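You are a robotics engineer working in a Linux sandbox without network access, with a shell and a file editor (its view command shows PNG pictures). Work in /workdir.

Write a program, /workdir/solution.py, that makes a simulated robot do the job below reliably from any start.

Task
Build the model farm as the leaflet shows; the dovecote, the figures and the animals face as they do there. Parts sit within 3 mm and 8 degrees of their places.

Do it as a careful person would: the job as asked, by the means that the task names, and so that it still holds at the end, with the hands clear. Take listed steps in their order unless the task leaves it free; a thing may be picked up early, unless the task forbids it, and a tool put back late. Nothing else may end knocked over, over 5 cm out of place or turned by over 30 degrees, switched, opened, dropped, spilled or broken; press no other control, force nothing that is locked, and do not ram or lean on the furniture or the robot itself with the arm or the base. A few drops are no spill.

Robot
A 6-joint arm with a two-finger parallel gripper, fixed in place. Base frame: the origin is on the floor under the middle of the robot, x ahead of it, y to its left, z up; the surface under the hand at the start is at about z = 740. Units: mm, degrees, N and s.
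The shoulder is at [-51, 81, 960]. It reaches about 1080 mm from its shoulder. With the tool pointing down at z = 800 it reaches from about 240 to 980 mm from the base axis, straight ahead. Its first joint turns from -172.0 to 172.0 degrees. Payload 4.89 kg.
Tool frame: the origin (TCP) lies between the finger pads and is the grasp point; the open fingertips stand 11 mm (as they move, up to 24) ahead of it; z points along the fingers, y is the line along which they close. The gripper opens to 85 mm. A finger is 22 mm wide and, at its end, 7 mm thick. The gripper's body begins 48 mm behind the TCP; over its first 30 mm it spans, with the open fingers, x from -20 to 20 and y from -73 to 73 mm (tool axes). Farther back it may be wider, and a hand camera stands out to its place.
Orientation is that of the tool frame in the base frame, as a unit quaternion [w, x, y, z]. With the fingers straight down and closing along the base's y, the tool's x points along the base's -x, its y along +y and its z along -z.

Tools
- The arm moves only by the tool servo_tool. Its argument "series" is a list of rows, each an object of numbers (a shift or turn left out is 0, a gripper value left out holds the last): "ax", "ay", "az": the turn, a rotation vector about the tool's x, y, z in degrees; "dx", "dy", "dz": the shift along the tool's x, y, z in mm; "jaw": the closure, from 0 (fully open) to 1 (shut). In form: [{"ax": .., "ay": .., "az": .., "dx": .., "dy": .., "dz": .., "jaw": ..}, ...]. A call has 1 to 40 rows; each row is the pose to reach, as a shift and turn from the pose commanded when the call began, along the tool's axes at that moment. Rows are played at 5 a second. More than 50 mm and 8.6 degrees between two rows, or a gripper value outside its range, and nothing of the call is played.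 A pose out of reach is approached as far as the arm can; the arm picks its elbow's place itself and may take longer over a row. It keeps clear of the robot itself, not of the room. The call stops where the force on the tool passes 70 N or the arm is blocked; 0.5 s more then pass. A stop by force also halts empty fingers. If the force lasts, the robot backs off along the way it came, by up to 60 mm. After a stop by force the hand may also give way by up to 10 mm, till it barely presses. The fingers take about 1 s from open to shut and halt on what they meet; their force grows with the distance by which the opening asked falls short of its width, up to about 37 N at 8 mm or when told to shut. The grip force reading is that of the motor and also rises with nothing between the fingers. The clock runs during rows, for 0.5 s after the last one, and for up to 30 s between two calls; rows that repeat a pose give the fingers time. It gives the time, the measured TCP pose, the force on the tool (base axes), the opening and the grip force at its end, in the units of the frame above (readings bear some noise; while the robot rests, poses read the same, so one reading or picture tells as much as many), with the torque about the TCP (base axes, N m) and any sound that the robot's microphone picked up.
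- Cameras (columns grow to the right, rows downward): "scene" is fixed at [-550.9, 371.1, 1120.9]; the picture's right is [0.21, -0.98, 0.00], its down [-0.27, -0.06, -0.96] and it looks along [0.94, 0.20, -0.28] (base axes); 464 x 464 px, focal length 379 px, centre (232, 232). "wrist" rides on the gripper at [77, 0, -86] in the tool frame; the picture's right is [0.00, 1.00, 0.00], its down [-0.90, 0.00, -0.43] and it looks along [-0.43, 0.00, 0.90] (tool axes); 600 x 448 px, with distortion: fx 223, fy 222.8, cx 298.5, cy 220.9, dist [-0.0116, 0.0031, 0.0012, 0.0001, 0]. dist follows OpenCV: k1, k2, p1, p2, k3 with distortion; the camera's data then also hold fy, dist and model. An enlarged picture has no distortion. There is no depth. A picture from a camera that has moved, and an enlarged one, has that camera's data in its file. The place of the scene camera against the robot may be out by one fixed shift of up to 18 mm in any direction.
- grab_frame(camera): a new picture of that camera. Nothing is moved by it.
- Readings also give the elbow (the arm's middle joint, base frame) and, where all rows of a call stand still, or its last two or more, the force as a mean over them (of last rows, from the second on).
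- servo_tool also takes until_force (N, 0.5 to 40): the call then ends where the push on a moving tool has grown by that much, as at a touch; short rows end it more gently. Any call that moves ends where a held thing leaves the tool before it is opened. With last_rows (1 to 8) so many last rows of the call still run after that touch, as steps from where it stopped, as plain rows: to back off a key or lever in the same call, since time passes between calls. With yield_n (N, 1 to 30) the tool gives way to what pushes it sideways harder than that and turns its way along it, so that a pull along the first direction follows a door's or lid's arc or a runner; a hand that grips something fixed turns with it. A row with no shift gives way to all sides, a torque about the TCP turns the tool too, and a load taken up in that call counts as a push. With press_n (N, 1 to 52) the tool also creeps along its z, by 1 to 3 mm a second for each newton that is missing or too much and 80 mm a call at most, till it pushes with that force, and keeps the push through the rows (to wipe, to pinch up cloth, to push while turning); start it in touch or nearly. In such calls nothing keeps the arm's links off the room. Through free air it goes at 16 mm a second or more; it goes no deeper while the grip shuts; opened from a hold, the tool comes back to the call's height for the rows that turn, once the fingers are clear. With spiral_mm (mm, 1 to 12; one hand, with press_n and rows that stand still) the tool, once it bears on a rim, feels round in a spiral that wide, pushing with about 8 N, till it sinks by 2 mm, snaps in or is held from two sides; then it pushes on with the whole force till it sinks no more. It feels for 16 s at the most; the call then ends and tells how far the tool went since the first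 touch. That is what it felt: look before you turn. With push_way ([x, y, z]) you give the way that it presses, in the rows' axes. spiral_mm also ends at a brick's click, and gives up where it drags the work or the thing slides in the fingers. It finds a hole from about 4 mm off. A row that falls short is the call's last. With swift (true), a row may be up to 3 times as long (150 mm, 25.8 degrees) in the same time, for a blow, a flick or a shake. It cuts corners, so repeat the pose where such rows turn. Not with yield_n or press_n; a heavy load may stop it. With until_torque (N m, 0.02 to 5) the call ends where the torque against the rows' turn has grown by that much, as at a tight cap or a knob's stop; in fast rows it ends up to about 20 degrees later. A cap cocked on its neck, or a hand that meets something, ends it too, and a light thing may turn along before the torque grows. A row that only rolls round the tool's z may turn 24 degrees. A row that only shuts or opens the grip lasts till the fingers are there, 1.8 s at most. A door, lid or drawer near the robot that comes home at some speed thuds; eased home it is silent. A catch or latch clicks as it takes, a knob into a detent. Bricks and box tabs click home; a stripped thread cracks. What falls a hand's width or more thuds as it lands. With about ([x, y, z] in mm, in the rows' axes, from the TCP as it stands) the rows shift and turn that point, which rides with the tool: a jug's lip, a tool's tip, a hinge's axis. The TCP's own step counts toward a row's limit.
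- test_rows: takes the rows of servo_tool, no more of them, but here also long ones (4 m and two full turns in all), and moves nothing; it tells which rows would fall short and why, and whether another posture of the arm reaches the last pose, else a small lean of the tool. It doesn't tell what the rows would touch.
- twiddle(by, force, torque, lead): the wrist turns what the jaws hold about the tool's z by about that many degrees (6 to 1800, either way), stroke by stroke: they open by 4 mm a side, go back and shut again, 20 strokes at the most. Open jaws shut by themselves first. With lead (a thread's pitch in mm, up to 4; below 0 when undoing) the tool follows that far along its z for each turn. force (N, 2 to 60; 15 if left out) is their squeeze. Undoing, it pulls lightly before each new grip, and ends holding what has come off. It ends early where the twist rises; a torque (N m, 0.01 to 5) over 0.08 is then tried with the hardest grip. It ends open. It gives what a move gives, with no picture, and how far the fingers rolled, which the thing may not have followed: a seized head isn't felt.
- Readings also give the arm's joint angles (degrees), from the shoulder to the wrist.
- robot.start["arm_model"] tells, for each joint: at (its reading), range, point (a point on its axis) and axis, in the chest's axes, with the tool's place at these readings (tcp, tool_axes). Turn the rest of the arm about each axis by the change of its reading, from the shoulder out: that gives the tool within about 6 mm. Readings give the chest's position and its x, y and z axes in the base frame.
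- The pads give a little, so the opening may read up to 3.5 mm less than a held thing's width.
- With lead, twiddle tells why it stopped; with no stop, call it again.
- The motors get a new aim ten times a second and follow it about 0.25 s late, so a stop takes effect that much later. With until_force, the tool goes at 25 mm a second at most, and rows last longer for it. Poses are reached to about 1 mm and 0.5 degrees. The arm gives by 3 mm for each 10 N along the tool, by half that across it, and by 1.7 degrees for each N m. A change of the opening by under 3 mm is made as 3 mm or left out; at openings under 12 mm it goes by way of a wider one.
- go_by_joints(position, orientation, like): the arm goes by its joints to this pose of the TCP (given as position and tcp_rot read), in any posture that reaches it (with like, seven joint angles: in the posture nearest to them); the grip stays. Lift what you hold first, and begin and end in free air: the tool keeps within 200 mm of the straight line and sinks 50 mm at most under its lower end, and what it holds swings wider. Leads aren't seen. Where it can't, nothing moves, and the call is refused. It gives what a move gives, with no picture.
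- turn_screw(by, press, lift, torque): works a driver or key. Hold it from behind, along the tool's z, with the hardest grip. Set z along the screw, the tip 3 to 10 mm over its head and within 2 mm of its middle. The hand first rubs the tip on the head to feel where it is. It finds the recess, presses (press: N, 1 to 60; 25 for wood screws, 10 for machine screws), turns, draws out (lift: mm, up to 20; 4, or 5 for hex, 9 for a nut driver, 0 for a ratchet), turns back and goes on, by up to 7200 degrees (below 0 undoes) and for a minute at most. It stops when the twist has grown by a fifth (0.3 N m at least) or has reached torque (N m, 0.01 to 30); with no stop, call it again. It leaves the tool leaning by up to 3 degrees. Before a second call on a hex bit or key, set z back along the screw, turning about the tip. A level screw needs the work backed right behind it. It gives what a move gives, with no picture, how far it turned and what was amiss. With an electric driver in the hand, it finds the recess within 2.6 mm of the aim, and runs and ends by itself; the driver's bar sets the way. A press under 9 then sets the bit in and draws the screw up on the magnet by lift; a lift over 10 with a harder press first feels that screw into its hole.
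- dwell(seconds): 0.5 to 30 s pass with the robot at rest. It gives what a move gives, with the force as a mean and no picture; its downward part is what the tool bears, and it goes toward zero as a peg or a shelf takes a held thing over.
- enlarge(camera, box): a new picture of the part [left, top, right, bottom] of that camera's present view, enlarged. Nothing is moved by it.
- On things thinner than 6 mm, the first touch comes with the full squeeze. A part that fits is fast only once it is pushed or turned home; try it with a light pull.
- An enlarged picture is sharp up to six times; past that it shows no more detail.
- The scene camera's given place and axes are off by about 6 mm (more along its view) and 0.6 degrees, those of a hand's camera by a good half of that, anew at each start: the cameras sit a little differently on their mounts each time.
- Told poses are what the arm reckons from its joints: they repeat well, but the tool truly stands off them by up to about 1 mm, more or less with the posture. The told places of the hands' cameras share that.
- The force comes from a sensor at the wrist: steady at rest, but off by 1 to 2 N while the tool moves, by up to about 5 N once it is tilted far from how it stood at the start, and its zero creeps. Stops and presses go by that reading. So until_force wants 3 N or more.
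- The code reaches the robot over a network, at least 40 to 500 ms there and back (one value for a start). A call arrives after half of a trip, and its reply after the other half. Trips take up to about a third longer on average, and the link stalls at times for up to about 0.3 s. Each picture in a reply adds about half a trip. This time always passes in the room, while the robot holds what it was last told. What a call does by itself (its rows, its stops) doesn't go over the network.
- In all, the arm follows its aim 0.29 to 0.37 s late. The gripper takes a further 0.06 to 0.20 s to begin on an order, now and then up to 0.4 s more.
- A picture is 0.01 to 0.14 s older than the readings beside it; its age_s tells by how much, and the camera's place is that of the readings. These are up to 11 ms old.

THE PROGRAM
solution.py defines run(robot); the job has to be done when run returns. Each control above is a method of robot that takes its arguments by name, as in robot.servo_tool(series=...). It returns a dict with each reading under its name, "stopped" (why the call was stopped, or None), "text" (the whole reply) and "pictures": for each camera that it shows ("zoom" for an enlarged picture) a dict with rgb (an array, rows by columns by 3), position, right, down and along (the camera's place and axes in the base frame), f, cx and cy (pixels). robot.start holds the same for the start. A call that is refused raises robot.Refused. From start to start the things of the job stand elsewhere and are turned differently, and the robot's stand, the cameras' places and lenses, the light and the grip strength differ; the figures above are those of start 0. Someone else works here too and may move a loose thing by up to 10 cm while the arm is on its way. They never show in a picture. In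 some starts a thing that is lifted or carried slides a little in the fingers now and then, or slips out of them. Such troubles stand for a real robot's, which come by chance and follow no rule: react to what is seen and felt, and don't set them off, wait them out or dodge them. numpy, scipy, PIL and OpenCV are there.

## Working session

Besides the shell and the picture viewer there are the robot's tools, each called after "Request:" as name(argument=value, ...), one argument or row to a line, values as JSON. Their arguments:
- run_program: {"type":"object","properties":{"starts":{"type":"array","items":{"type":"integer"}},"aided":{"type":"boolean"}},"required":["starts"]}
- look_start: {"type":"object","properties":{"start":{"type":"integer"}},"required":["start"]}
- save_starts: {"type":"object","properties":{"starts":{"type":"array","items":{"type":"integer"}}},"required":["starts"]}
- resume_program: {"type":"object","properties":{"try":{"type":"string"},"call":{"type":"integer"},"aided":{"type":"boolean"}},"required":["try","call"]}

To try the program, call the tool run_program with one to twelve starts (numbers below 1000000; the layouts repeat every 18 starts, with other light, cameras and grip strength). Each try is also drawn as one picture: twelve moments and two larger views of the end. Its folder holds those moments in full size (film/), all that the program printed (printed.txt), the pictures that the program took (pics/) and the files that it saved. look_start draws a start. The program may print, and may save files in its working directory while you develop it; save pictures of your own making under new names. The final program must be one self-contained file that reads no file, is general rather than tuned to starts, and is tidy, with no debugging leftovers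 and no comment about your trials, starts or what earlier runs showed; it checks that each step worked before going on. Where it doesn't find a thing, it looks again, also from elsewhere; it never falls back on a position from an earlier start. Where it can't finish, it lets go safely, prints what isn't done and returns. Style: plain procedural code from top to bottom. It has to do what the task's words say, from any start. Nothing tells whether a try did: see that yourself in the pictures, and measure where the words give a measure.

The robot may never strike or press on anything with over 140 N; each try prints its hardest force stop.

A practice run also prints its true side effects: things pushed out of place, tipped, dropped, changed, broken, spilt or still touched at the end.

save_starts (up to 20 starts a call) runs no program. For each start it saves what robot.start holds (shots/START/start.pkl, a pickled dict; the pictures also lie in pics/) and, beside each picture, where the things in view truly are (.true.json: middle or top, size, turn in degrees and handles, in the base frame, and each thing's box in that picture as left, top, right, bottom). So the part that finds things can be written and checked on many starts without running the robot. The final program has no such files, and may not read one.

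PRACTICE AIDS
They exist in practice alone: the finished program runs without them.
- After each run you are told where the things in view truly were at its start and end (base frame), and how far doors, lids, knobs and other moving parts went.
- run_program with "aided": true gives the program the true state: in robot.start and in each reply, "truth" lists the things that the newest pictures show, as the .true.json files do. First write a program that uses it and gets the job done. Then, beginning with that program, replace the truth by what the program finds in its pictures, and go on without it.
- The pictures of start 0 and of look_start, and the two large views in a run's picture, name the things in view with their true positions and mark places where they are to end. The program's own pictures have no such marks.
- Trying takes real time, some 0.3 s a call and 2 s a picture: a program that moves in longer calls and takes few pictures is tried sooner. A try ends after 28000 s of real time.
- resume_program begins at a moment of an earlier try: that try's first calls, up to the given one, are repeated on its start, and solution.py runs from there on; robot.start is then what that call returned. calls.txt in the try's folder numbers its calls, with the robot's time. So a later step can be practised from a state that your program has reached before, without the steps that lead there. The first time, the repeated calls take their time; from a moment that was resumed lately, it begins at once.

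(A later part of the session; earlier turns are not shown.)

```bash
cd /workdir/dev; cat src/i_work.py src/j_run.py
```

```text
# ------------------------------------------------------------------------------------------------------------ finding

def sitter(job, place):
    """The part that sits in a place, or None."""
    return next((part for part in job.parts if part.kind is place.kind and part.pose is not None
                 and distance(part.kind, part.pose, place.pose) < 3.2), None)


def lose(part):
    part.last, part.pose = part.last if part.pose is None else part.pose, None


def track_plate(job, views):
    """The plate lies loose: if the views show that it has been pushed, all that is on it goes along."""
    others = [(shape, T, 1.5) for shape, T, _ in obstacles(job)[1:]]
    T, shares = fit_pose(job.lawn, job.plate, views, others, (6, 4, 2, 1), (3, 3, .05, .01, .01, 1))
    shift = T @ inverse(job.plate)
    trace(job, "plate", shares[np.isfinite(shares)][:6], T[:3, 3], turn_vector(T)[2])  # DEV
    if (shares > .6).any() and np.abs(apply(shift, job.lawn.every) - job.lawn.every).max() > 1.3:
        for thing in [part for part in (sitter(job, place) for place in job.places) if part] + job.places:
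            thing.pose = shift @ thing.pose
        job.plate = T


def review(job, views):
    """Checks each known part that two or more of the views show; one that is not where it was counts as lost."""
    track_plate(job, views)
    prepare(job, views, [])
    for part in [part for part in job.parts if part.pose is not None]:
        seen = views_of(part.kind, part.pose, views)
        T, shares = fit_pose(part.kind.shape, part.pose, seen, obstacles(job, part), (1.5, 1, .8), (1, 1, .3, .7, .7, 2))
        if np.isfinite(shares).sum() > 1:
            trace(job, "review", part.kind.name, float(np.nanmean(shares)), distance(part.kind, part.pose, T))  # DEV
            if np.nanmean(shares) < .45 or distance(part.kind, part.pose, T) > 3:
                lose(part)


def survey(job, azimuths, effort=1):
    """Pictures the whole table from several sides and finds all parts."""
    tiles = [(x, y, 15) for x in (-420, -140, 140, 420) for y in ((-160, 25) if x in (-420, 140) else (25, -160))]
    views = []
    map_heights(job)
    for azimuth in azimuths:
        tiles.reverse()
        for tile in tiles:
            views += look(job, np.array(tile), (140, 95, 20), azimuth, 33, 380)
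    review(job, views)
    find_parts(job, views, TABLE_AREA, effort)


def look_around(job, spot, radius):
    """Pictures the surroundings of a spot from three sides and finds the parts there anew."""
    views = []
    map_heights(job)
    for azimuth, slant in ((-150, 35), (-30, 35), (90, 20), (-90, 42)):
        views += look(job, np.r_[spot[:2], 20], (radius + 30, radius + 30, 20), azimuth, slant, 230 + radius)
    review(job, views)
    find_parts(job, views, [np.clip((m - radius, m + radius), *span) for m, span in zip(spot, ((-560, 550), (-254, 200)))])


def recover(job, part):
    """Looks for a lost part: near where it was, then all over the table."""
    if part.last is not None:
        look_around(job, apply(part.last, part.kind.centre), 120)
    for azimuths, effort in (((-115, -15, 150), 2), ((-165, -65, 40), 3)):
        if part.pose is None:
            survey(job, azimuths, effort)
    return part.pose is not None


# ----------------------------------------------------------------------------------------------------------- handling

SEATED = 2.2  # a part that comes to a stop this close over its place is in it
HOPS = np.array(sorted(itertools.product(range(-2, 3), range(-2, 3), [0]), key=np.linalg.norm)[:13])


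def picture_of(job, kind, T, margin):
    points = apply(T, kind.corners)
    return snap(job, np.vstack([points + margin * way for way in (X, -X, Y, -Y)]))


def still_there(job, part, view, slack=(1.5, 1.5, .1, .1, .1, 2)):
    """Checks a part's pose in a view, and corrects it."""
    T, shares = fit_pose(part.kind.shape, part.pose, [view], obstacles(job, part), (2.5, 1.5, 1, .7), slack)
    trace(job, "there", part.kind.name, shares, T[:3, 3] - part.pose[:3, 3], turn_vector(T @ inverse(part.pose)))  # DEV
    if not shares[0] > .42 or distance(part.kind, part.pose, T) > 5:
        lose(part)
        return False
    part.pose = T
    return True


def let_go(job, gap):
    """Opens the fingers and draws the hand back till it is clear of everything."""
    set_jaw(job, gap)
    map_heights(job)
    back = job.tool @ pose(-45 * Z)
    clear = clear_of_all(job, back, 85)
    move(job, glide(job, job.tool, back, 9) + glide(job, back, clear, 20) + [clear] * 2)


def pick_up(job, part, plan):
    """Grips a part and lifts it. Gives its pose in the tool's frame, or None."""
    gap = min(plan.width + plan.spare, 85)
    map_heights(job)
    if not travel(job, clear_of_all(job, part.pose @ plan.grip @ pose(-45 * Z), gap), gap):
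        return None
    if not still_there(job, part, picture_of(job, part.kind, part.pose, 12)):
        return None
    tool = part.pose @ plan.grip
    back, near = tool @ pose(-45 * Z), tool @ pose(-4 * Z)
    there = (move(job, glide(job, job.tool, back, 5) + glide(job, back, near, 5) + [near], until_force=5)
             and move(job, glide(job, job.tool, tool, 1) + [tool] * 2, until_force=5))
    if there:
        set_jaw(job, 0)
    trace(job, "gripped", part.kind.name, there, plan.width, job.gap)  # DEV
    if not there or not -6 < job.gap - plan.width < 3 or job.gap < 2:
        part.failed.append(plan.grip)
        let_go(job, gap)
        lose(part)
        return None
    off = inverse(job.tool) @ tool
    held = pose(off[:3, 3] * (1, 0, 1)) @ turn(Y, turn_vector(off)[1]) @ inverse(plan.grip)
    job.hold = job.gap
    lose(part)
    map_heights(job)
    move(job, [raised(job.tool, height) for height in (2, 5, 9, 14, 20, 20)])
    return held


def slide(job, part, shift):
    """Presses on a part with the shut fingertips and draws it along the ground."""
    points = apply(part.pose, part.kind.body.skin.at)
    middle = apply(part.pose, part.kind.centre)
    top = np.r_[middle[:2], points[np.linalg.norm((points - middle)[:, :2], axis=1) < 8, 2].max()]
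    tools = np.array([pose(top + Z * 11 * np.sin(np.radians(abs(lean)))) @ turn(Z, yaw) @ turn(Y, 180 + lean)
                      @ pose(-finger_tip(0) * Z) for yaw in range(0, 360, 15) for lean in (0, -15, 15, -30, 30)])
    costs = sum(room_cost(job, pose(step + 3 * Z) @ tools, np.zeros(len(tools), int), {0: 0})[0] for step in (0 * X, shift))
    tool = tools[costs.argmin()]
    lose(part)
    if np.isfinite(costs).any() and travel(job, clear_of_all(job, raised(tool, 25), job.gap), 0):
        if go(job, raised(tool, 5), stride=5, until_force=4) and feel(job, -Z, [.7] * 14, 3):
            move(job, [pose(shift * share) @ job.tool for share in (0, 0, .2, .4, .6, .8, 1, 1)], press_n=5,
                 push_way=downwards(job))
        go(job, raised(job.tool, 50), stride=10)


def downwards(job):
    return (-Z @ job.aim[:3, :3]).round(4).tolist()


def holding(job):
    return job.gap > max(job.hold - 3.5, 1.5)


def see_held(job, kind, held, view):
    """The pose of a held part in the tool's frame as a view shows it. As a rule it sits as it was gripped, but it
    may have slid or turned."""
    others, reaches = obstacles(job), (2.5, 1.5, 1, .7, .5)
    twist = 1.5 if kind.build in (finial, cypress, *FIGURES) else .1
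    rock = 3 if kind.build is sheep else .1
    fits = [fit_pose(kind.true, job.tool @ held, [view], others, reaches[1:], (.7, .3, .1, rock, .15, twist), job.tool)]
    if not fits[0][1][0] > .93:
        fits += [fit_pose(kind.true, raised(job.tool @ turn(Y, swing) @ held, -slide), [view], others, reaches,
                          (1.5, .3, 1.5, max(rock, .3), 3, twist), job.tool) for slide in (0, 4, 8, 13) for swing in (0, -7, 7)]
    merits = np.nan_to_num([shares[0] for _, shares in fits])
    best = merits.argmax() if merits.max() > merits[0] + .2 else 0
    trace(job, "held", kind.name, best, merits[0], merits.max(), (inverse(job.tool) @ fits[best][0] @ inverse(held))[:3, 3], turn_vector(inverse(job.tool) @ fits[best][0] @ inverse(held)), "HELD", held[:3].round(4).ravel().tolist())  # DEV
    return inverse(job.tool) @ fits[best][0]


def see_seat(job, place, held, view):
    """By how much the place lies off its expected pose in this view."""
    others = [(part.kind.shape, part.pose, 1.5) for part in job.parts
              if part.pose is not None and part.kind.build not in place.bearers] + [(place.kind.shape, job.tool @ held, .6)]
    T, shares = fit_pose(place.seat, job.plate, [view], others, (2, 1.3, .8, .5),
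                         (.7, .7, .15, .01, .01, .7 if place.bearers else .1), raised(place.pose, place.kind.depth))
    seat = T @ inverse(job.plate) if shares[0] > .5 else np.eye(4)
    trace(job, "seat", shares, apply(seat, place.pose[:3, 3]) - place.pose[:3, 3], turn_vector(seat)[2])  # DEV
    return seat


def carry(job, part, held, goal, height):
    """Takes a held part over its goal, at least so high and high enough for the camera to see all of it. Gives how it
    sits in the hand, or None if it has slipped out."""
    kind = part.kind
    while height < 150 and blind(job, raised(goal, height)[None] @ inverse(held), goal[:3, 3] + height * Z)[0]:
        height += 20
    if holding(job):
        travel(job, raised(goal, height) @ inverse(held), load=apply(held, kind.cloud))
    return see_held(job, kind, held, picture_of(job, kind, job.tool @ held, 14)) if holding(job) else None


def put_down(job, part, held, goal):
    """Sets a held part on open ground."""
    target = raised(goal, 4) @ inverse(held)
    if move(job, glide(job, job.tool, target, 4) + [target], until_force=4):
        feel(job, -Z, [.6] * 20, 3)
    part.pose = raised(job.tool @ held, goal[2, 3] - (job.tool @ held)[2, 3])


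def touch_down(job, held, goal, depth):
    """Lowers a held part from just over its socket till it meets something. Gives its height over the goal then."""
    over = raised(goal, depth + 2.5) @ inverse(held)
    move(job, glide(job, job.tool, over, 2)[:-1] + [over] * 2)
    steps = [.6] * 8 + [1] * (depth - 4) + [.6] * 12
    if move(job, [raised(over, -drop) for drop in np.cumsum(steps)], until_force=4):
        feel(job, -Z, [.8] * 15)
    trace(job, "down", (job.tool @ held - goal)[2, 3])  # DEV
    return (job.tool @ held - goal)[2, 3]


def insert(job, part, held, place, plan, firm):
    """Leads a held part from over its place into it. If it lands on the rim, a firm grip feels round in a spiral;
    any other tries spot after spot. Tells whether the part went in all the way."""
    kind, depth, goal = part.kind, part.kind.depth, plan.goal
    over = raised(goal, depth + 3) @ inverse(held)
    move(job, glide(job, job.tool, over, 4) + [over] * 2, until_force=4)
    if not blind(job, job.tool[None], goal[:3, 3] + (depth + 5) * Z)[0] and holding(job):
        view = picture_of(job, kind, job.tool @ held, 24)
        held = see_held(job, kind, held, view)
        goal = see_seat(job, place, held, view) @ goal
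    for shift in HOPS[:1 if firm else None]:
        if not holding(job):
            return False
        left = touch_down(job, held, pose(shift @ job.farm[:3, :3]) @ goal, depth)
        if left > SEATED and (firm or left < depth - 4) and holding(job):
            move(job, [job.aim] * 4, press_n=7, spiral_mm=2.5, push_way=downwards(job))
            left = (job.tool @ held - goal)[2, 3]
            trace(job, "spiral", left)  # DEV
        if left < SEATED and holding(job):
            part.pose = plan.goal
            return True
        move(job, [raised(job.aim, rise) for rise in np.linspace(1, depth + 4.5 - min(left, depth), 4)])
    return False


def set_aside(job, part, held, plan):
    """Puts a held part down on open ground, in the way that its grip allows best."""
    down = part.kind.rests[rest_costs(part.kind)[:, plan.number].argmin()]
    spot = free_spot(job, part, down, [plan.number] * 2)
    held = None if spot is None else carry(job, part, held, spot, 20)
    if held is not None:
        put_down(job, part, held, spot)


def fill(job, place):
    """Makes one move towards filling a place: it finds the part, stands it up or sets it in."""
    parts = [part for part in job.parts if part.kind is place.kind
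             and all(part is not sitter(job, other) for other in job.places)]
    for part in parts:
        if part.pose is None and not recover(job, part):
            place.tries += 3
    plans = [(find_plan(job, part, place), part) for part in parts if part.pose is not None]
    plans = sorted([entry for entry in plans if entry[0] is not None], key=lambda entry: entry[0].cost)
    if not plans:
        trace(job, "no plan", place.kind.name)  # DEV
        for part in [part for part in parts if part.pose is not None][:1]:
            shift = find_slide(job, part, place)
            trace(job, "slide", shift)  # DEV
            if shift is not None:
                slide(job, part, shift)
        return
    plan, part = plans[0]
    trace(job, "PLAN", part.kind.name, plan.final, plan.cost, plan.width, plan.spare, plan.grip[:3, 3], "y", plan.grip[:3, 1], "z", plan.grip[:3, 2], "from", part.pose[:3, 3], "to", plan.goal[:3, 3])  # DEV
    held = pick_up(job, part, plan)
    if held is None:
        return
    for firm in (part.kind.grips.flaws[plan.number] < 5, False, False):
        seen = carry(job, part, held, plan.goal, 20 + plan.final * part.kind.depth)
        if seen is not None and not plan.final:
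            put_down(job, part, seen, plan.goal)
        if seen is None or not plan.final or insert(job, part, seen, place, plan, firm):
            break
    else:
        part.failed.append(plan.grip)
        set_aside(job, part, seen, plan)
    part.last = job.tool @ held
    let_go(job, plan.width + (6 if plan.final else 12))
    if part.pose is not None and plan.final:
        view = snap(job, np.vstack([apply(part.pose, part.kind.corners), cube((*part.pose[:2, 3] * .6, 10), (110, 80, 10))]))
        track_plate(job, [view])
        still_there(job, part, view, (1, 1, .5, .5, .5, 2))


# --------------------------------------------------------------------------------------------------------------- job

def begin(robot):
    """The state of the job. Until the plate is found, the farm's frame is the base frame."""
    start = robot.start
    job = SimpleNamespace(robot=robot, farm=np.eye(4), mount=np.zeros(7), lens=make_view(start["pictures"]["wrist"]),
                          furniture=solid(furniture()), leaflet=solid(leaflet()), hold=0,
                          shoulder=np.add(start["chest position"], start["arm_model"]["point"][0]))
    read(job, start)
    job.aim, job.camera = job.tool, inverse(job.told) @ job.lens.told
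    job.ground = raise_heights(np.full(MAP_SIZE, TABLE, np.float32), solid(furniture() + leaflet()), np.eye(4))
    lawn = model(plate(), area=1e4)
    job.lawn, job.plate = trimmed(lawn, lawn.rim.at[:, 2] > PLATE_TOP - 1), np.eye(4)
    job.parts, job.places = make_parts(job.lawn)
    seams = model([(WOOD, points) for _, points in furniture() + plate()[1:]], area=1e5).rim.at
    job.seams = seams[(seams[:, 2] > TABLE - 1) & (seams[:, 1] < 200)]
    return job


def build(job):
    """Fills the places in the leaflet's order, as long as there is hope."""
    while True:
        place = next((place for place in job.places if sitter(job, place) is None), None)
        if place is None or place.tries > 7:
            return
        place.tries += 1
        fill(job, place)


def run(robot):
    job = begin(robot)
    if not calibrate(job):
        print("Not done: the base plate was not found.")
        return
    survey(job, (-140, -40, 90))
    for _ in range(3):
        build(job)
        look_around(job, np.zeros(2), 140)
        if all(sitter(job, place) or place.tries > 7 for place in job.places):
            break
    missing = [place.kind.name for place in job.places if sitter(job, place) is None]
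    print("Not done: " + ", ".join(missing) if missing else "The farm is built.")
```

```bash
cd /workdir/dev; cat src/g_search.py src/h_plan.py
```

```text
# ------------------------------------------------------------------------------------------------------------ search

# Colours as logarithms against the plate's green: brightness and its spread; then for red and for blue against green
# the mean, its change with brightness and the spread.
COLOURS = [(OCHRE, -.01, .31, .15, -.21, .023, -.11, .56, .057), (TILE, -.23, .40, .43, -.24, .070, .08, .18, .059),
           (WALNUT, -.68, .25, .24, .03, .042, .04, -.10, .080), (WALNUT, -.32, .25, .15, -.27, .027, .18, .31, .045),
           (STONE, .13, .27, .02, -.14, .026, .21, .18, .039), (RECESS, -.15, .35, .04, -.05, .030, .18, .10, .043),
           (BRASS, -.27, .34, .20, -.25, .041, -.23, .60, .199), (LEAF, -.25, .34, -.23, .02, .072, .07, .05, .046),
           (MOSS, -.41, .32, -.01, -.02, .038, .05, .01, .071), (GREY, -.02, .27, .01, -.14, .028, .28, .15, .044),
           (WHITE, .24, .27, -.01, -.19, .041, .26, .20, .054), (BLACK, -.60, .35, 0, 0, .052, .26, .01, .079),
           (BLUE, .02, .24, -.24, .09, .087, .49, -.08, .082), (RED, -.30, .37, .56, -.41, .157, .20, .11, .080),
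           (CLOAK, -.42, .32, .17, -.04, .032, .14, .04, .046), (STRAW, .13, .25, .09, -.23, .037, .10, .27, .071),
           (LILAC, .22, .20, .02, -.19, .042, .56, -.34, .122), (GRASS, -.01, .15, 0, 0, .020, 0, .13, .030),
           (WOOD, -.09, .21, .17, -.21, .030, .06, .19, .060), (WOOD, -.42, .18, .20, -.09, .026, .01, -.04, .053)]
BLANK = 64 ** 3
WEIGHTS = np.array([.2, 1])  # of colours and edges


def colour_table(views):
    """For each material and colour code: the log odds that the colour shows this material and not the bare ground."""
    lawn = np.array([(x, y, PLATE_TOP) for x in range(-145, 145, 10) for y in (-80, -35, -22)])
    pixels = [project(view, lawn) for view in views]
    green = np.median(np.vstack([sample(view.rgb, p[None])[0][in_frame(view, p)] for view, p in zip(views, pixels)]), 0)
    r, g, b = np.log((np.indices((64, 64, 64)).reshape(3, -1).T * 4 + 42) / (green + 40)).T
    likely = np.zeros((WOOD + 1, BLANK), np.float32)
    for material, bright, spread0, red, slope1, spread1, blue, slope2, spread2 in COLOURS:
        light = (r + g + b) / 3 - bright
        misfit = ((light / spread0) ** 2 + ((r - g - red - slope1 * light) / spread1) ** 2
                  + ((b - g - blue - slope2 * light) / spread2) ** 2)
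        likely[material] += (1 + misfit / 6) ** -4.5 / (spread0 * spread1 * spread2)
    return np.pad(np.clip(np.log(likely / (.5 * likely[WOOD] + .3 * likely[GRASS] + 4)), -2, 2), ((0, 0), (0, 1)))


def obstacles(job, without=None):
    """All known things but one part, as in_sight() takes them."""
    return [(job.furniture, np.eye(4), -.1)] + [(part.kind.shape, part.pose, .5) for part in job.parts
                                                if part is not without and part.pose is not None]


def stroke(direction, half):
    """A small picture of a line through its middle."""
    x, y = np.meshgrid(*[np.arange(-half, half + 1)] * 2)
    across, along = y * np.cos(direction) - x * np.sin(direction), x * np.cos(direction) + y * np.sin(direction)
    return (np.maximum(1 - np.abs(across), 0) * (np.abs(along) <= half + .3)).astype(np.float32)


def edge_maps(rgb):
    """For eight directions: each pixel's distance from a crisp edge that runs that way. Also the edges' density."""
    logs = np.log(rgb + np.float32(45))
    ways = np.arange(8, dtype=np.float32) * np.pi / 8
    slopes = []
    for blur in (1.1, 3.5):
        dx, dy = (cv2.Sobel(cv2.GaussianBlur(logs, (0, 0), blur), -1, 1 - k, k) / 8 for k in (0, 1))
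        across = [cv2.filter2D(dy * np.cos(a) - dx * np.sin(a), -1, stroke(a, 3) / stroke(a, 3).sum()) for a in ways]
        slopes.append(np.sqrt([cv2.transform(slope ** 2, np.ones((1, 3))) for slope in across]))
    fine, coarse = slopes
    crisp = (fine - coarse > max(.007, 4 * np.percentile(fine[:, ::5, ::5], 25))) & (fine > .85 * fine.max(0))
    edges = crisp & [slope >= cv2.dilate(slope, np.uint8(stroke(a + np.pi / 2, 2) > .4)) for a, slope in zip(ways, fine)]
    maps = np.array([cv2.distanceTransform(np.uint8(~edge), cv2.DIST_L2, 3) for edge in edges])
    return np.minimum(maps * 4, 255).astype(np.uint8), cv2.GaussianBlur(np.float32(np.any(edges, 0)), (0, 0), 7)


def prepare(job, views, covers):
    """Gives each view its edge maps and a colour code for each pixel. The furniture's edges are left blank, and so is
    what the hand or one of the covers may fill."""
    for view in views:
        if view.edges is None:
            view.edges, view.density = edge_maps(view.rgb)
        r, g, b = (cv2.GaussianBlur(view.rgb, (0, 0), .8) >> 2).astype(np.int32).transpose(2, 0, 1)
        view.codes = np.ascontiguousarray(r << 12 | g << 6 | b)
        blank = np.zeros(r.shape, np.uint8)
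        blank.put(pixel_numbers(view, project(view, job.seams)), 1)
        for shape, T, _ in covers + view.hand + [(job.leaflet, np.eye(4), 0)]:
            for corners in shape.corners:
                pixels = np.clip(project(view, apply(T, corners)), -9999, 9999).round().astype(np.int32)
                cv2.fillConvexPoly(blank, cv2.convexHull(pixels), 1)
        view.codes[cv2.dilate(blank, np.ones((5, 5), np.uint8)) > 0] = BLANK
        view.codes[[0, -1]] = view.codes[:, [0, -1]] = BLANK


def pixel_numbers(view, pixels):
    pixels = np.clip(pixels + .5, 0, view.size - 1).astype(np.int32)
    return pixels[..., 1] * view.size[0] + pixels[..., 0]


def likeness(job, kind, poses, views, count=SPOTS, reach=2.):
    """For each pose: the mean log odds of the colours where the part would show in the prepared views, and the share
    of its edges that have an edge within reach."""
    skin, rim = kind.shape.skin, kind.shape.rim
    middles = spread(poses, kind.centre[None])[:, 0]
    totals, weights = np.zeros((2, len(poses))), np.full((2, len(poses)), .03 * count)
    for view in views:
        near = np.flatnonzero(in_frame(view, project(view, middles)))
        sights = (np.einsum("pji,pj->pi", poses[near, :3, :3], view.eye - middles[near]) @ SIGHTS.T).argmax(1)
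        points = spread(poses[near], skin.at[:count])
        weight = kind.showing[sights, :count] * (points[..., 2] > job.ground.take(cells(points)) - 1)
        codes = view.codes.take(pixel_numbers(view, project(view, points)))
        totals[0, near] += (weight * job.colours[skin.material[:count], codes]).sum(1)
        weights[0, near] += weight.sum(1)
        lines = kind.lines[sights, :count]
        pixels = project(view, spread(poses[near], rim.at[lines]))
        along = project(view, spread(poses[near], (rim.at + rim.way)[lines])) - pixels
        numbers = pixel_numbers(view, pixels)
        ways = np.rint(np.arctan2(along[..., 1], along[..., 0]) * 8 / np.pi).astype(np.int32) % 8
        scale = view.f / np.linalg.norm(middles[near] - view.eye, axis=1, keepdims=True)
        misses = view.edges.take(ways * view.codes.size + numbers) / (4 * reach * scale)
        weight = np.where(view.codes.take(numbers) == BLANK, 0, 1)
        totals[1, near] += (weight / (1 + misses ** 2)).sum(1)
        weights[1, near] += .25 * count + .75 * weight.sum(1)
    return totals / weights


def views_of(kind, T, views):
    return [view for view in views if in_frame(view, project(view, apply(T, kind.centre)), 5)]


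def judge(job, kind, T, views, others, **options):
    """Fits a pose to the prepared views. Gives a merit from edges and colours, and the pose."""
    views = views_of(kind, T, views)
    T, shares = fit_pose(kind.shape, T, views, others, **options)
    if np.isnan(shares).all():
        return -1., T
    return np.nanmean(shares) + .2 * likeness(job, kind, T[None], views)[0, 0], T


def settle(job, kind, fit, views, others):
    """Lays a fitted pose level if it nearly is and the views agree."""
    merit, T = fit
    down = min(kind.lies @ T[:3, :3].T, key=lambda way: way[2])
    if angle(down, -Z) > 12:
        return fit
    middle = apply(T, kind.centre)
    T = pose(middle) @ turn_onto(down, -Z) @ pose(-middle) @ T
    sink = headroom([job.heights], T[None], kind.cloud)[0, 0]
    level = judge(job, kind, raised(T, -sink) if abs(sink) < 5 else T, views, others,
                  reaches=(2, 1.2, .8), slack=(3, 3, .05 if abs(sink) < 5 else 1, .01, .01, 5))
    return level if level[0] > merit - (.15 if angle(down, -Z) < 3 else .07) else fit


def true_facing(kind, T, views, others):
    """Of the quarter turns of a pose, the one that the part's one-sided marks bear out best."""
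    if kind.marks is None:
        return T
    poses = [T @ turn(Z, yaw) for yaw in (0, 90, 180, 270)]
    merits = np.array([10., 0, 0, 0])
    for (number, U), view in itertools.product(enumerate(poses), views):
        chosen = outline(kind.marks, U, view, others + view.hand)[0]
        if len(chosen) > 3:
            rim = kind.marks.rim
            pixels, normals, scale = edge_frames(view, apply(U, rim.at[chosen]), rim.way[chosen] @ U[:3, :3].T)
            offset, contrast = find_edges(view, pixels, normals, max(1.5, 1.2 * scale.mean()))
            merits[number] += ((np.abs(offset) < np.maximum(1, .6 * scale)) * np.clip(contrast / .06 - .15, 0, 1) - .3).sum()
    return poses[merits.argmax()]


def lower(job, kind, poses):
    """Lets each pose down till the part touches what lies below."""
    poses[:, 2, 3] -= headroom([job.heights], poses, kind.cloud[:len(kind.corners) + 70])[0]
    return poses


def tumble(kind, count):
    """Random ways in which the part may lie, some of them leaning."""
    leans = RANDOM.normal(size=(count, 3)) * (14, 14, 0) * (RANDOM.random((count, 1)) < .35)
    yaws = RANDOM.uniform(0, 360, (count, 1)) * Z
    poses = np.array([turn_onto(down, -Z) for down in kind.lies])
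    poses = poses[RANDOM.integers(len(poses), size=count) * (RANDOM.random(count) < .8)]
    poses[:, :3, :3] = (Rotation.from_rotvec(leans, degrees=True) * Rotation.from_rotvec(yaws, degrees=True)).as_matrix() @ poses[:, :3, :3]
    return poses


def scatter(job, kind, views, region, count):
    """Random resting poses that put some spot of the part where the views show edges and its colour."""
    x, y = (a.ravel() for a in np.meshgrid(*[np.arange(low, high, 5.) for low, high in region]))
    ground = np.c_[x, y, job.heights.take(cells(np.c_[x, y]))]
    points = np.vstack([ground + Z * height for height in (6, 18, 36)])
    spots = RANDOM.integers(SPOTS, size=count)
    materials, numbers = np.unique(kind.shape.skin.material[spots], return_inverse=True)
    total, seen = np.zeros((len(materials), len(points))), np.ones(len(points))
    for view in views:
        pixels = pixel_numbers(view, project(view, points))
        shown = np.flatnonzero(view.codes.take(pixels) != BLANK)
        total[:, shown] += (job.colours[materials[:, None], view.codes.take(pixels[shown])]
                            + 20 * np.minimum(view.density.take(pixels[shown]), .1) - 1)
        seen[shown] += 1
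    poses = tumble(kind, count)
    poses[:, :3, 3] = -np.einsum("pij,pj->pi", poses[:, :3, :3], kind.shape.skin.at[spots])
    for number, chance in enumerate(np.exp(2.5 * (total + 1) / seen) * (seen > 1)):
        poses[numbers == number, :3, 3] += RANDOM.choice(points, (numbers == number).sum(), p=chance / chance.sum())
    return lower(job, kind, poses)


def jiggle(kind, poses, size):
    """Random changes of the poses: mostly small, now and then a quarter or half turn or a wholly new way to lie."""
    count = len(poses)
    sizes = size * RANDOM.choice((.3, .6, 1), (count, 1))
    turns = RANDOM.normal(size=(count, 3)) * sizes * 50 / np.maximum(np.ptp(kind.corners, axis=0)[[[1, 0, 0], [2, 2, 1]]].max(0) / 2, 12)
    turns = np.einsum("pij,pj->pi", poses[:, :3, :3], turns)
    turns[RANDOM.random(count) < .5, :2] = 0
    flips = np.eye(3)[RANDOM.integers(3, size=count)] * RANDOM.choice((0, 90, 180, 270), (count, 1), p=(.85, .04, .07, .04))
    moved = poses.copy()
    moved[:, :3, :3] = (Rotation.from_rotvec(turns, degrees=True).as_matrix() @ poses[:, :3, :3]
                        @ Rotation.from_rotvec(flips, degrees=True).as_matrix())
    fresh = RANDOM.random(count) < size / 30
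    moved[fresh, :3, :3] = tumble(kind, fresh.sum())[:, :3, :3]
    moved[:, :3, 3] += (poses - moved)[:, :3, :3] @ kind.shape.middle + RANDOM.normal(size=(count, 3)) * sizes
    return moved


def distance(kind, T, U):
    """How far the part's corners move from one pose to the other, at the most; poses that look alike count as one."""
    return np.linalg.norm(spread(U @ np.array(kind.alike), kind.corners) - apply(T, kind.corners), axis=2).max(1).min()


def search(job, kind, views, region, effort):
    """Improves many random poses step by step; no place may take up more than a part of them. Gives the best few."""
    poses = scatter(job, kind, views, region, 6000 * effort)
    merits = WEIGHTS @ likeness(job, kind, poses, views, 30, 5)
    for keep, count, size, rounds in ((360, 30, 8, 3), (150, 45, 5, 4), (70, 80, 3, 5), (36, 150, 1.6, 5)):
        poses = poses[np.argsort(-merits)[:3000]]
        middles = spread(poses, kind.shape.middle[None])[:, 0]
        rivals = np.tril(cdist(middles, middles) < 35, -1).sum(1)
        poses = poses[rivals < keep * effort / 4][:keep * effort]
        for _ in range(rounds):
            tries = np.vstack([poses, lower(job, kind, jiggle(kind, np.tile(poses, (6, 1, 1)), size))])
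            merits = (WEIGHTS @ likeness(job, kind, tries, views, count, .8 + size * .4)).reshape(7, -1)
            poses, merits = tries[merits.argmax(0) * len(poses) + np.arange(len(poses))], merits.max(0)
    best = []
    for T in poses[np.argsort(-merits)]:
        if len(best) < 5 and all(distance(kind, T, U) > 6 for U in best):
            best.append(T)
    trace(job, "search", kind.name, likeness(job, kind, np.array(best), views, 200, 1.4).T.round(2).tolist())  # DEV
    return best


def overlaps(job, part, T):
    """Tells whether the part at this pose would be inside another part."""
    points = apply(T, part.kind.shape.skin.at[:150])
    return any((gaps(shape, apply(inverse(U), points)).min(1) < -1.5).mean() > .06
               or np.linalg.norm(apply(U, shape.middle) - apply(T, part.kind.shape.middle)) < 6
               for shape, U, _ in obstacles(job, part)[1:] if np.linalg.norm(U[:3, 3] - T[:3, 3]) < 170)


def choose(job, part, guesses, views, least, **options):
    """Gives the part the best of the guessed poses, if the views bear it out; the views' colours are coded."""
    others = obstacles(job, part)
    fits = [judge(job, part.kind, T, views, others, **options) for T in guesses]
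    fits = sorted([fit for fit in fits if not overlaps(job, part, fit[1])], key=lambda fit: -fit[0])
    trace(job, "choose", part.kind.name, *[f"{m:.2f} {T[:3, 3].round()} t{angle(T[:3, 2], Z):.0f} y{np.degrees(np.arctan2(T[1, 0], T[0, 0])):.0f};" for m, T in fits])  # DEV
    if fits and fits[0][0] > least:
        part.pose = true_facing(part.kind, settle(job, part.kind, fits[0], views, others)[1], views, others)
    return part.pose is not None


def find_parts(job, views, region, effort=1):
    """Looks for all lost parts in the views: in the trays' slots first, then anywhere in the region, large ones first."""
    lost = sorted([part for part in job.parts if part.pose is None], key=lambda part: -len(part.kind.shape.skin.at))
    map_heights(job)
    prepare(job, views, [])
    for part in lost:
        slots = [pose((*slot, 0)) @ turn(Z, yaw) for slot in part.kind.slots for yaw in (0, 90, 180, 270)[:4 // len(part.kind.alike) + 1]]
        slots += [place.pose for place in job.places if place.kind is part.kind and place.tries]
        slots += [] if part.last is None else [part.last]
        slots = np.reshape([T for T in slots if not overlaps(job, part, T)], (-1, 4, 4))
        merits = WEIGHTS @ likeness(job, part.kind, slots, views)
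        choose(job, part, slots[np.argsort(-merits)[:2]], views, .7, reaches=(2, 1.2, .8), slack=(1, 1, .3, .7, .7, 2))
    for part in [part for part in lost if part.pose is None]:
        map_heights(job)
        prepare(job, views, obstacles(job)[1:])
        choose(job, part, search(job, part.kind, views, region, effort), views, .68, reaches=(3, 2, 1.2, .8))
    map_heights(job)


# ------------------------------------------------------------------------------------------------------------- grips

TABLE_AREA = ((-560, 550), (-254, 135))
PAD = 36  # the length of a finger's pad
LANES = np.array([0, 3, 7, 11, 15, 19, 24, 32, 45, 60])
BITES = np.array([5.5, 7.5, 9.5, 12, 15, 18, 21, 25, 29, 34, 40, 47, 55, 63])
SPARES = {5: 2.5, 9: 1, 16: 0}  # by how much the fingers may be opened wider than the part, and the cost of it
REGRIP = 9  # the cost of putting a part down and taking it up anew


def closing_ways(kind):
    """The directions along which the fingers may close on a part: across two opposite flats."""
    if kind.build in FIGURES:
        return [X] + [apply(turn(Z, a), X) for a in range(18, 180, 36)]
    if kind.build is cypress:
        return [apply(turn(Z, a), X) for a in range(15, 180, 30)]
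    if kind.build is finial:
        return [apply(turn(Z, a), X) for a in range(0, 180, 45)]
    return [X, Y, Z]


def pinches(points, facing, centre, spacing):
    """The sound pinches of a part that is given in the tool's axes: rows of the TCP, the width and a flaw.

    facing is the part of each point's normal that lies along the closing direction. Of pinches that lie closer
    together than spacing, the best is kept.
    """
    best = {}
    for lane in np.unique(np.r_[LANES, -LANES]) + centre[0]:
        aside = np.abs(points[:, 0] - lane)
        if (aside < 7).sum() < 10:
            continue
        near = aside < 23
        (x, y, z), aside, normal = points[near].T, aside[near], facing[near]
        tips = z[aside < 11].min() + BITES[:, None]
        pad = (aside < 10) & (z < tips - 1) & (z > tips - PAD)
        high, low = np.where(pad, y, -999).max(1, keepdims=True), np.where(pad, y, 999).min(1, keepdims=True)
        bulging = ((y > high + 1.2) | (y < low - 1.2)) & (z < tips + 2) & ((aside < 13) | (z < tips - PAD))
        sides = pad & (y > high - .5) & (normal > .96), pad & (y < low + .5) & (normal < -.96)
        for k in np.flatnonzero((np.minimum(sides[0].sum(1), sides[1].sum(1)) > 1) & ~bulging.any(1)):
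            width = (high - low)[k, 0]
            patches = [np.c_[x[side[k]], z[side[k]]] for side in sides]
            middles = [patch.mean(0) for patch in patches]
            sizes = [np.sqrt(patch.var(0).sum()) for patch in patches]
            depth = tips[k, 0] - finger_tip(min(width, 85))
            skew = np.linalg.norm(middles[0] - middles[1]) - sum(sizes)
            if 4 < width < 70 and skew < 2 and z.min() > depth - 43 and points[:, 2].min() > depth - 56:
                contact = np.mean(middles, 0)
                flaw = ((np.linalg.norm(contact - centre[::2]) + 12) / (np.mean(sizes) + 2) * .7 + max(skew + 2, 0) * .3
                        + abs(contact[0] - lane) * .25 + abs(lane - centre[0]) * .03
                        + max(7 - tips[k, 0] + contact[1], 0) * .4)
                group = k, round((lane - centre[0]) / spacing)
                if flaw < best.get(group, [11])[-1]:
                    best[group] = lane, (high + low)[k, 0] / 2, depth, width, flaw
    return best.values()


def holds(kind, way):
    """The pieces of a part that may be pinched along a direction, as sets of their numbers."""
    return [range(len(kind.body.hulls))] + [[0], [1]] * int(kind.build is canopy and way[0] == 1)


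def find_grips(kind):
    """All sound grips of a part: the tool's poses in the part's frame, the widths and the flaws."""
    if kind.grips is None:
        skin, tools, rows = kind.body.skin, [], []
        spacing = 4 if kind.build is cypress else 16  # the cypresses' places are tight
        for y, pieces in [(way, pieces) for way in closing_ways(kind) for pieces in holds(kind, way)]:
            points, normals, mine = skin.at[:5000], skin.normal[:5000], np.isin(skin.piece[:5000], pieces)
            for degrees in range(0, 360, 15):
                z = apply(turn(y, degrees), unit(np.cross(y, X if abs(y[0]) < .5 else Z)))
                axes = np.c_[np.cross(y, z), y, z]
                for *place, width, flaw in pinches(points[mine] @ axes, normals[mine] @ y, kind.centre @ axes, spacing):
                    rest = points[~mine][:600] @ axes - place
                    if all((gaps(hand(round(width) + spare).front, rest) > 1).all() for spare in (0, 8, 16)):
                        tools += [pose(axes @ place, axes), pose(axes @ place, axes * (-1, -1, 1))]
                        rows += [(width, flaw)] * 2
        widths, flaws = np.array(rows).T
        kind.grips = SimpleNamespace(tools=np.array(tools), widths=widths.round().astype(int), flaws=flaws)
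    return kind.grips


@functools.cache
def sweep(width, spare):
    """Points of the hand as it opens from a width and draws back."""
    shut, wide = hand(width).cloud, hand(min(width + spare, 85)).cloud
    return np.vstack([wide, shut[shut[:, 2] > finger_tip(width) - 3], wide[::5] - 20 * Z, wide[2::5] - 45 * Z])


def lean_cost(cosines):
    degrees = np.degrees(np.arccos(np.clip(cosines, -1, 1)))
    return np.where(degrees < 62, (degrees / 28) ** 2 + degrees / 30, np.inf)


def room_cost(job, tools, widths, spares):
    """For tool poses: a cost for leaning, awkward postures and lack of room, and the best of the spare openings."""
    costs = np.full((len(spares), len(tools)), np.inf)
    fit = reachable(job, tools, 6) & reachable(job, raised(tools, 70))
    base = lean_cost(-tools[:, 2, 2]) + 2 * ~reachable(job, tools, 40)
    for width in np.unique(widths):
        chosen = np.flatnonzero(fit & np.isfinite(base) & (widths == width))
        for number, (spare, cost) in enumerate(spares.items()):
            room = headroom(job.wide, tools[chosen], sweep(width, spare))
            costs[number, chosen] = np.where(room[0] > 1.2, cost + (2, 4, 1.5) @ np.clip(1 - room / 5, 0, 1), np.inf)
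            chosen = chosen[room[0] > 1.2]
    return base + costs.min(0), np.array(list(spares))[costs.argmin(0)]


def rest_pose(kind, down):
    """The part at rest on the board with this direction pointing down, its centre over the origin."""
    T = turn_onto(down, -Z) @ pose(-kind.centre)
    return raised(T, -apply(T, kind.corners)[:, 2].min())


def rest_costs(kind):
    """For each way that the part can rest and each grip: the cost of that grip on open ground."""
    grips = find_grips(kind)
    costs = np.full((len(kind.rests), len(grips.tools)), np.inf)
    for number, down in enumerate(kind.rests):
        tools = rest_pose(kind, down) @ grips.tools
        leans = lean_cost(-tools[:, 2, 2])
        for width in np.unique(grips.widths):
            chosen = np.flatnonzero(np.isfinite(leans) & (grips.widths == width))
            room = (tools[chosen, 2, :3] @ sweep(width, 9).T).min(1) + tools[chosen, 2, 3]
            costs[number, chosen] = np.where(room > 2, leans[chosen] + 7 * np.clip(1 - room / 5, 0, 1), np.inf)
    return costs


def blind(job, tools, spot):
    """For each tool pose: whether something stands between the hand's camera and the spot."""
    eyes = (tools @ job.camera)[:, None, :3, 3]
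    line = spot + (eyes - spot) * np.linspace(.1, 1, 25)[:, None]
    return (line[..., 2] < job.heights.take(cells(line))).any(1)


def goal_costs(job, place):
    """For each grip: the cost of setting the part into its place with it, and the part's pose there."""
    kind, grips = place.kind, find_grips(place.kind)
    goals = place.pose @ np.array(kind.alike)
    mouth = place.pose[:3, 3] + (kind.depth + 5) * Z
    costs = np.array([room_cost(job, goal @ grips.tools, grips.widths, {6: 0})[0]
                      + 1.5 * blind(job, raised(goal @ grips.tools, kind.depth), mouth) for goal in goals])
    return costs.min(0), goals[costs.argmin(0)]


def find_plan(job, part, place):
    """The cheapest grip for the part as it lies. It leads to the place, or else to a rest from where a better grip
    can be had. Gives None if there is no way."""
    kind, grips = part.kind, find_grips(part.kind)
    map_heights(job, part)
    direct, goals = goal_costs(job, place)
    resting = rest_costs(kind)
    onward = direct = direct + grips.flaws
    for _ in range(3):
        seconds = resting + onward
        detours = resting + .6 * grips.flaws + seconds.min(1, keepdims=True) + REGRIP
        rests, onward = np.where(detours.min(0) < direct, detours.argmin(0), -1), np.minimum(detours.min(0), direct)
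    tools = part.pose @ grips.tools
    useful = np.flatnonzero(np.isfinite(onward))
    costs, spares = room_cost(job, tools[useful], grips.widths[useful], SPARES)
    costs += onward[useful] + sum(4 * np.exp(-np.linalg.norm(grips.tools[useful] - failed, axis=(1, 2)) / 8)
                                                  for failed in part.failed)
    for best in np.argsort(costs)[:40]:
        k = useful[best]
        if np.isfinite(costs[best]):
            goal = goals[k] if rests[k] < 0 else free_spot(job, part, kind.rests[rests[k]], [k, seconds[rests[k]].argmin()])
            if goal is not None:
                return SimpleNamespace(number=k, grip=grips.tools[k], width=grips.widths[k], spare=spares[best],
                                       goal=goal, final=rests[k] < 0, cost=costs[best])
    return None


def free_spot(job, part, down, chosen):
    """A pose on the bare board with room all round, in which the two chosen grips can be used; the second of them
    may have the camera on either side."""
    kind, grips = part.kind, part.kind.grips
    lying = rest_pose(kind, down)
    spots = np.array([(x, y, 0) for x in range(-375, 376, 25) for y in (-165, -140, -115, -60)])
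    poses = np.array([pose(spot) @ turn(Z, yaw) @ lying for spot in spots for yaw in range(0, 360, 30)])
    ring = apply(lying, kind.cloud[::3]) * (1, 1, 0)
    halo = apply(inverse(lying), np.vstack([ring + 12 * way for way in (X, -X, Y, -Y)]))
    poses = poses[(headroom(job.wide[-1:], poses, halo)[0] > -.5) & (headroom([-job.heights], poses, halo)[0] < .5)]
    first, *seconds = (room_cost(job, poses @ grips.tools[k], np.full(len(poses), grips.widths[k]), {16: 0})[0]
                       for k in (chosen[0], chosen[1], chosen[1] ^ 1))
    costs = first + np.minimum(*seconds) + np.linalg.norm(poses[:, :2, 3], axis=1) / 200
    return poses[costs.argmin()] if np.isfinite(costs).any() else None


def find_slide(job, part, place):
    """For a part that is hemmed in: the shift along the ground after which it can be gripped best, or None."""
    start, best = part.pose, (np.inf, None)
    map_heights(job, part)
    level = job.heights.take(cells(apply(start, part.kind.centre)))
    for length, heading in itertools.product((10, 25), range(0, 360, 45)):
        shift = apply(turn(Z, heading), length * X)
        path = np.array([pose(shift * share) @ start for share in (.3, .6, 1)])
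        below = job.heights.take(cells(cube(apply(path[-1], part.kind.centre), 12)))
        if headroom([job.heights], path, part.kind.cloud).min() > -2.5 and on_table(apply(path[-1], part.kind.centre), 14):
            part.pose = path[-1]
            plan = find_plan(job, part, place)
            if plan is not None:
                best = min(best, (plan.cost + length / 10 + np.abs(below - level).mean(), shift), key=lambda entry: entry[0])
    part.pose = start
    return best[1]


def on_table(point, margin):
    return all(low + margin < value < high - margin for value, (low, high) in zip(point, TABLE_AREA))
```

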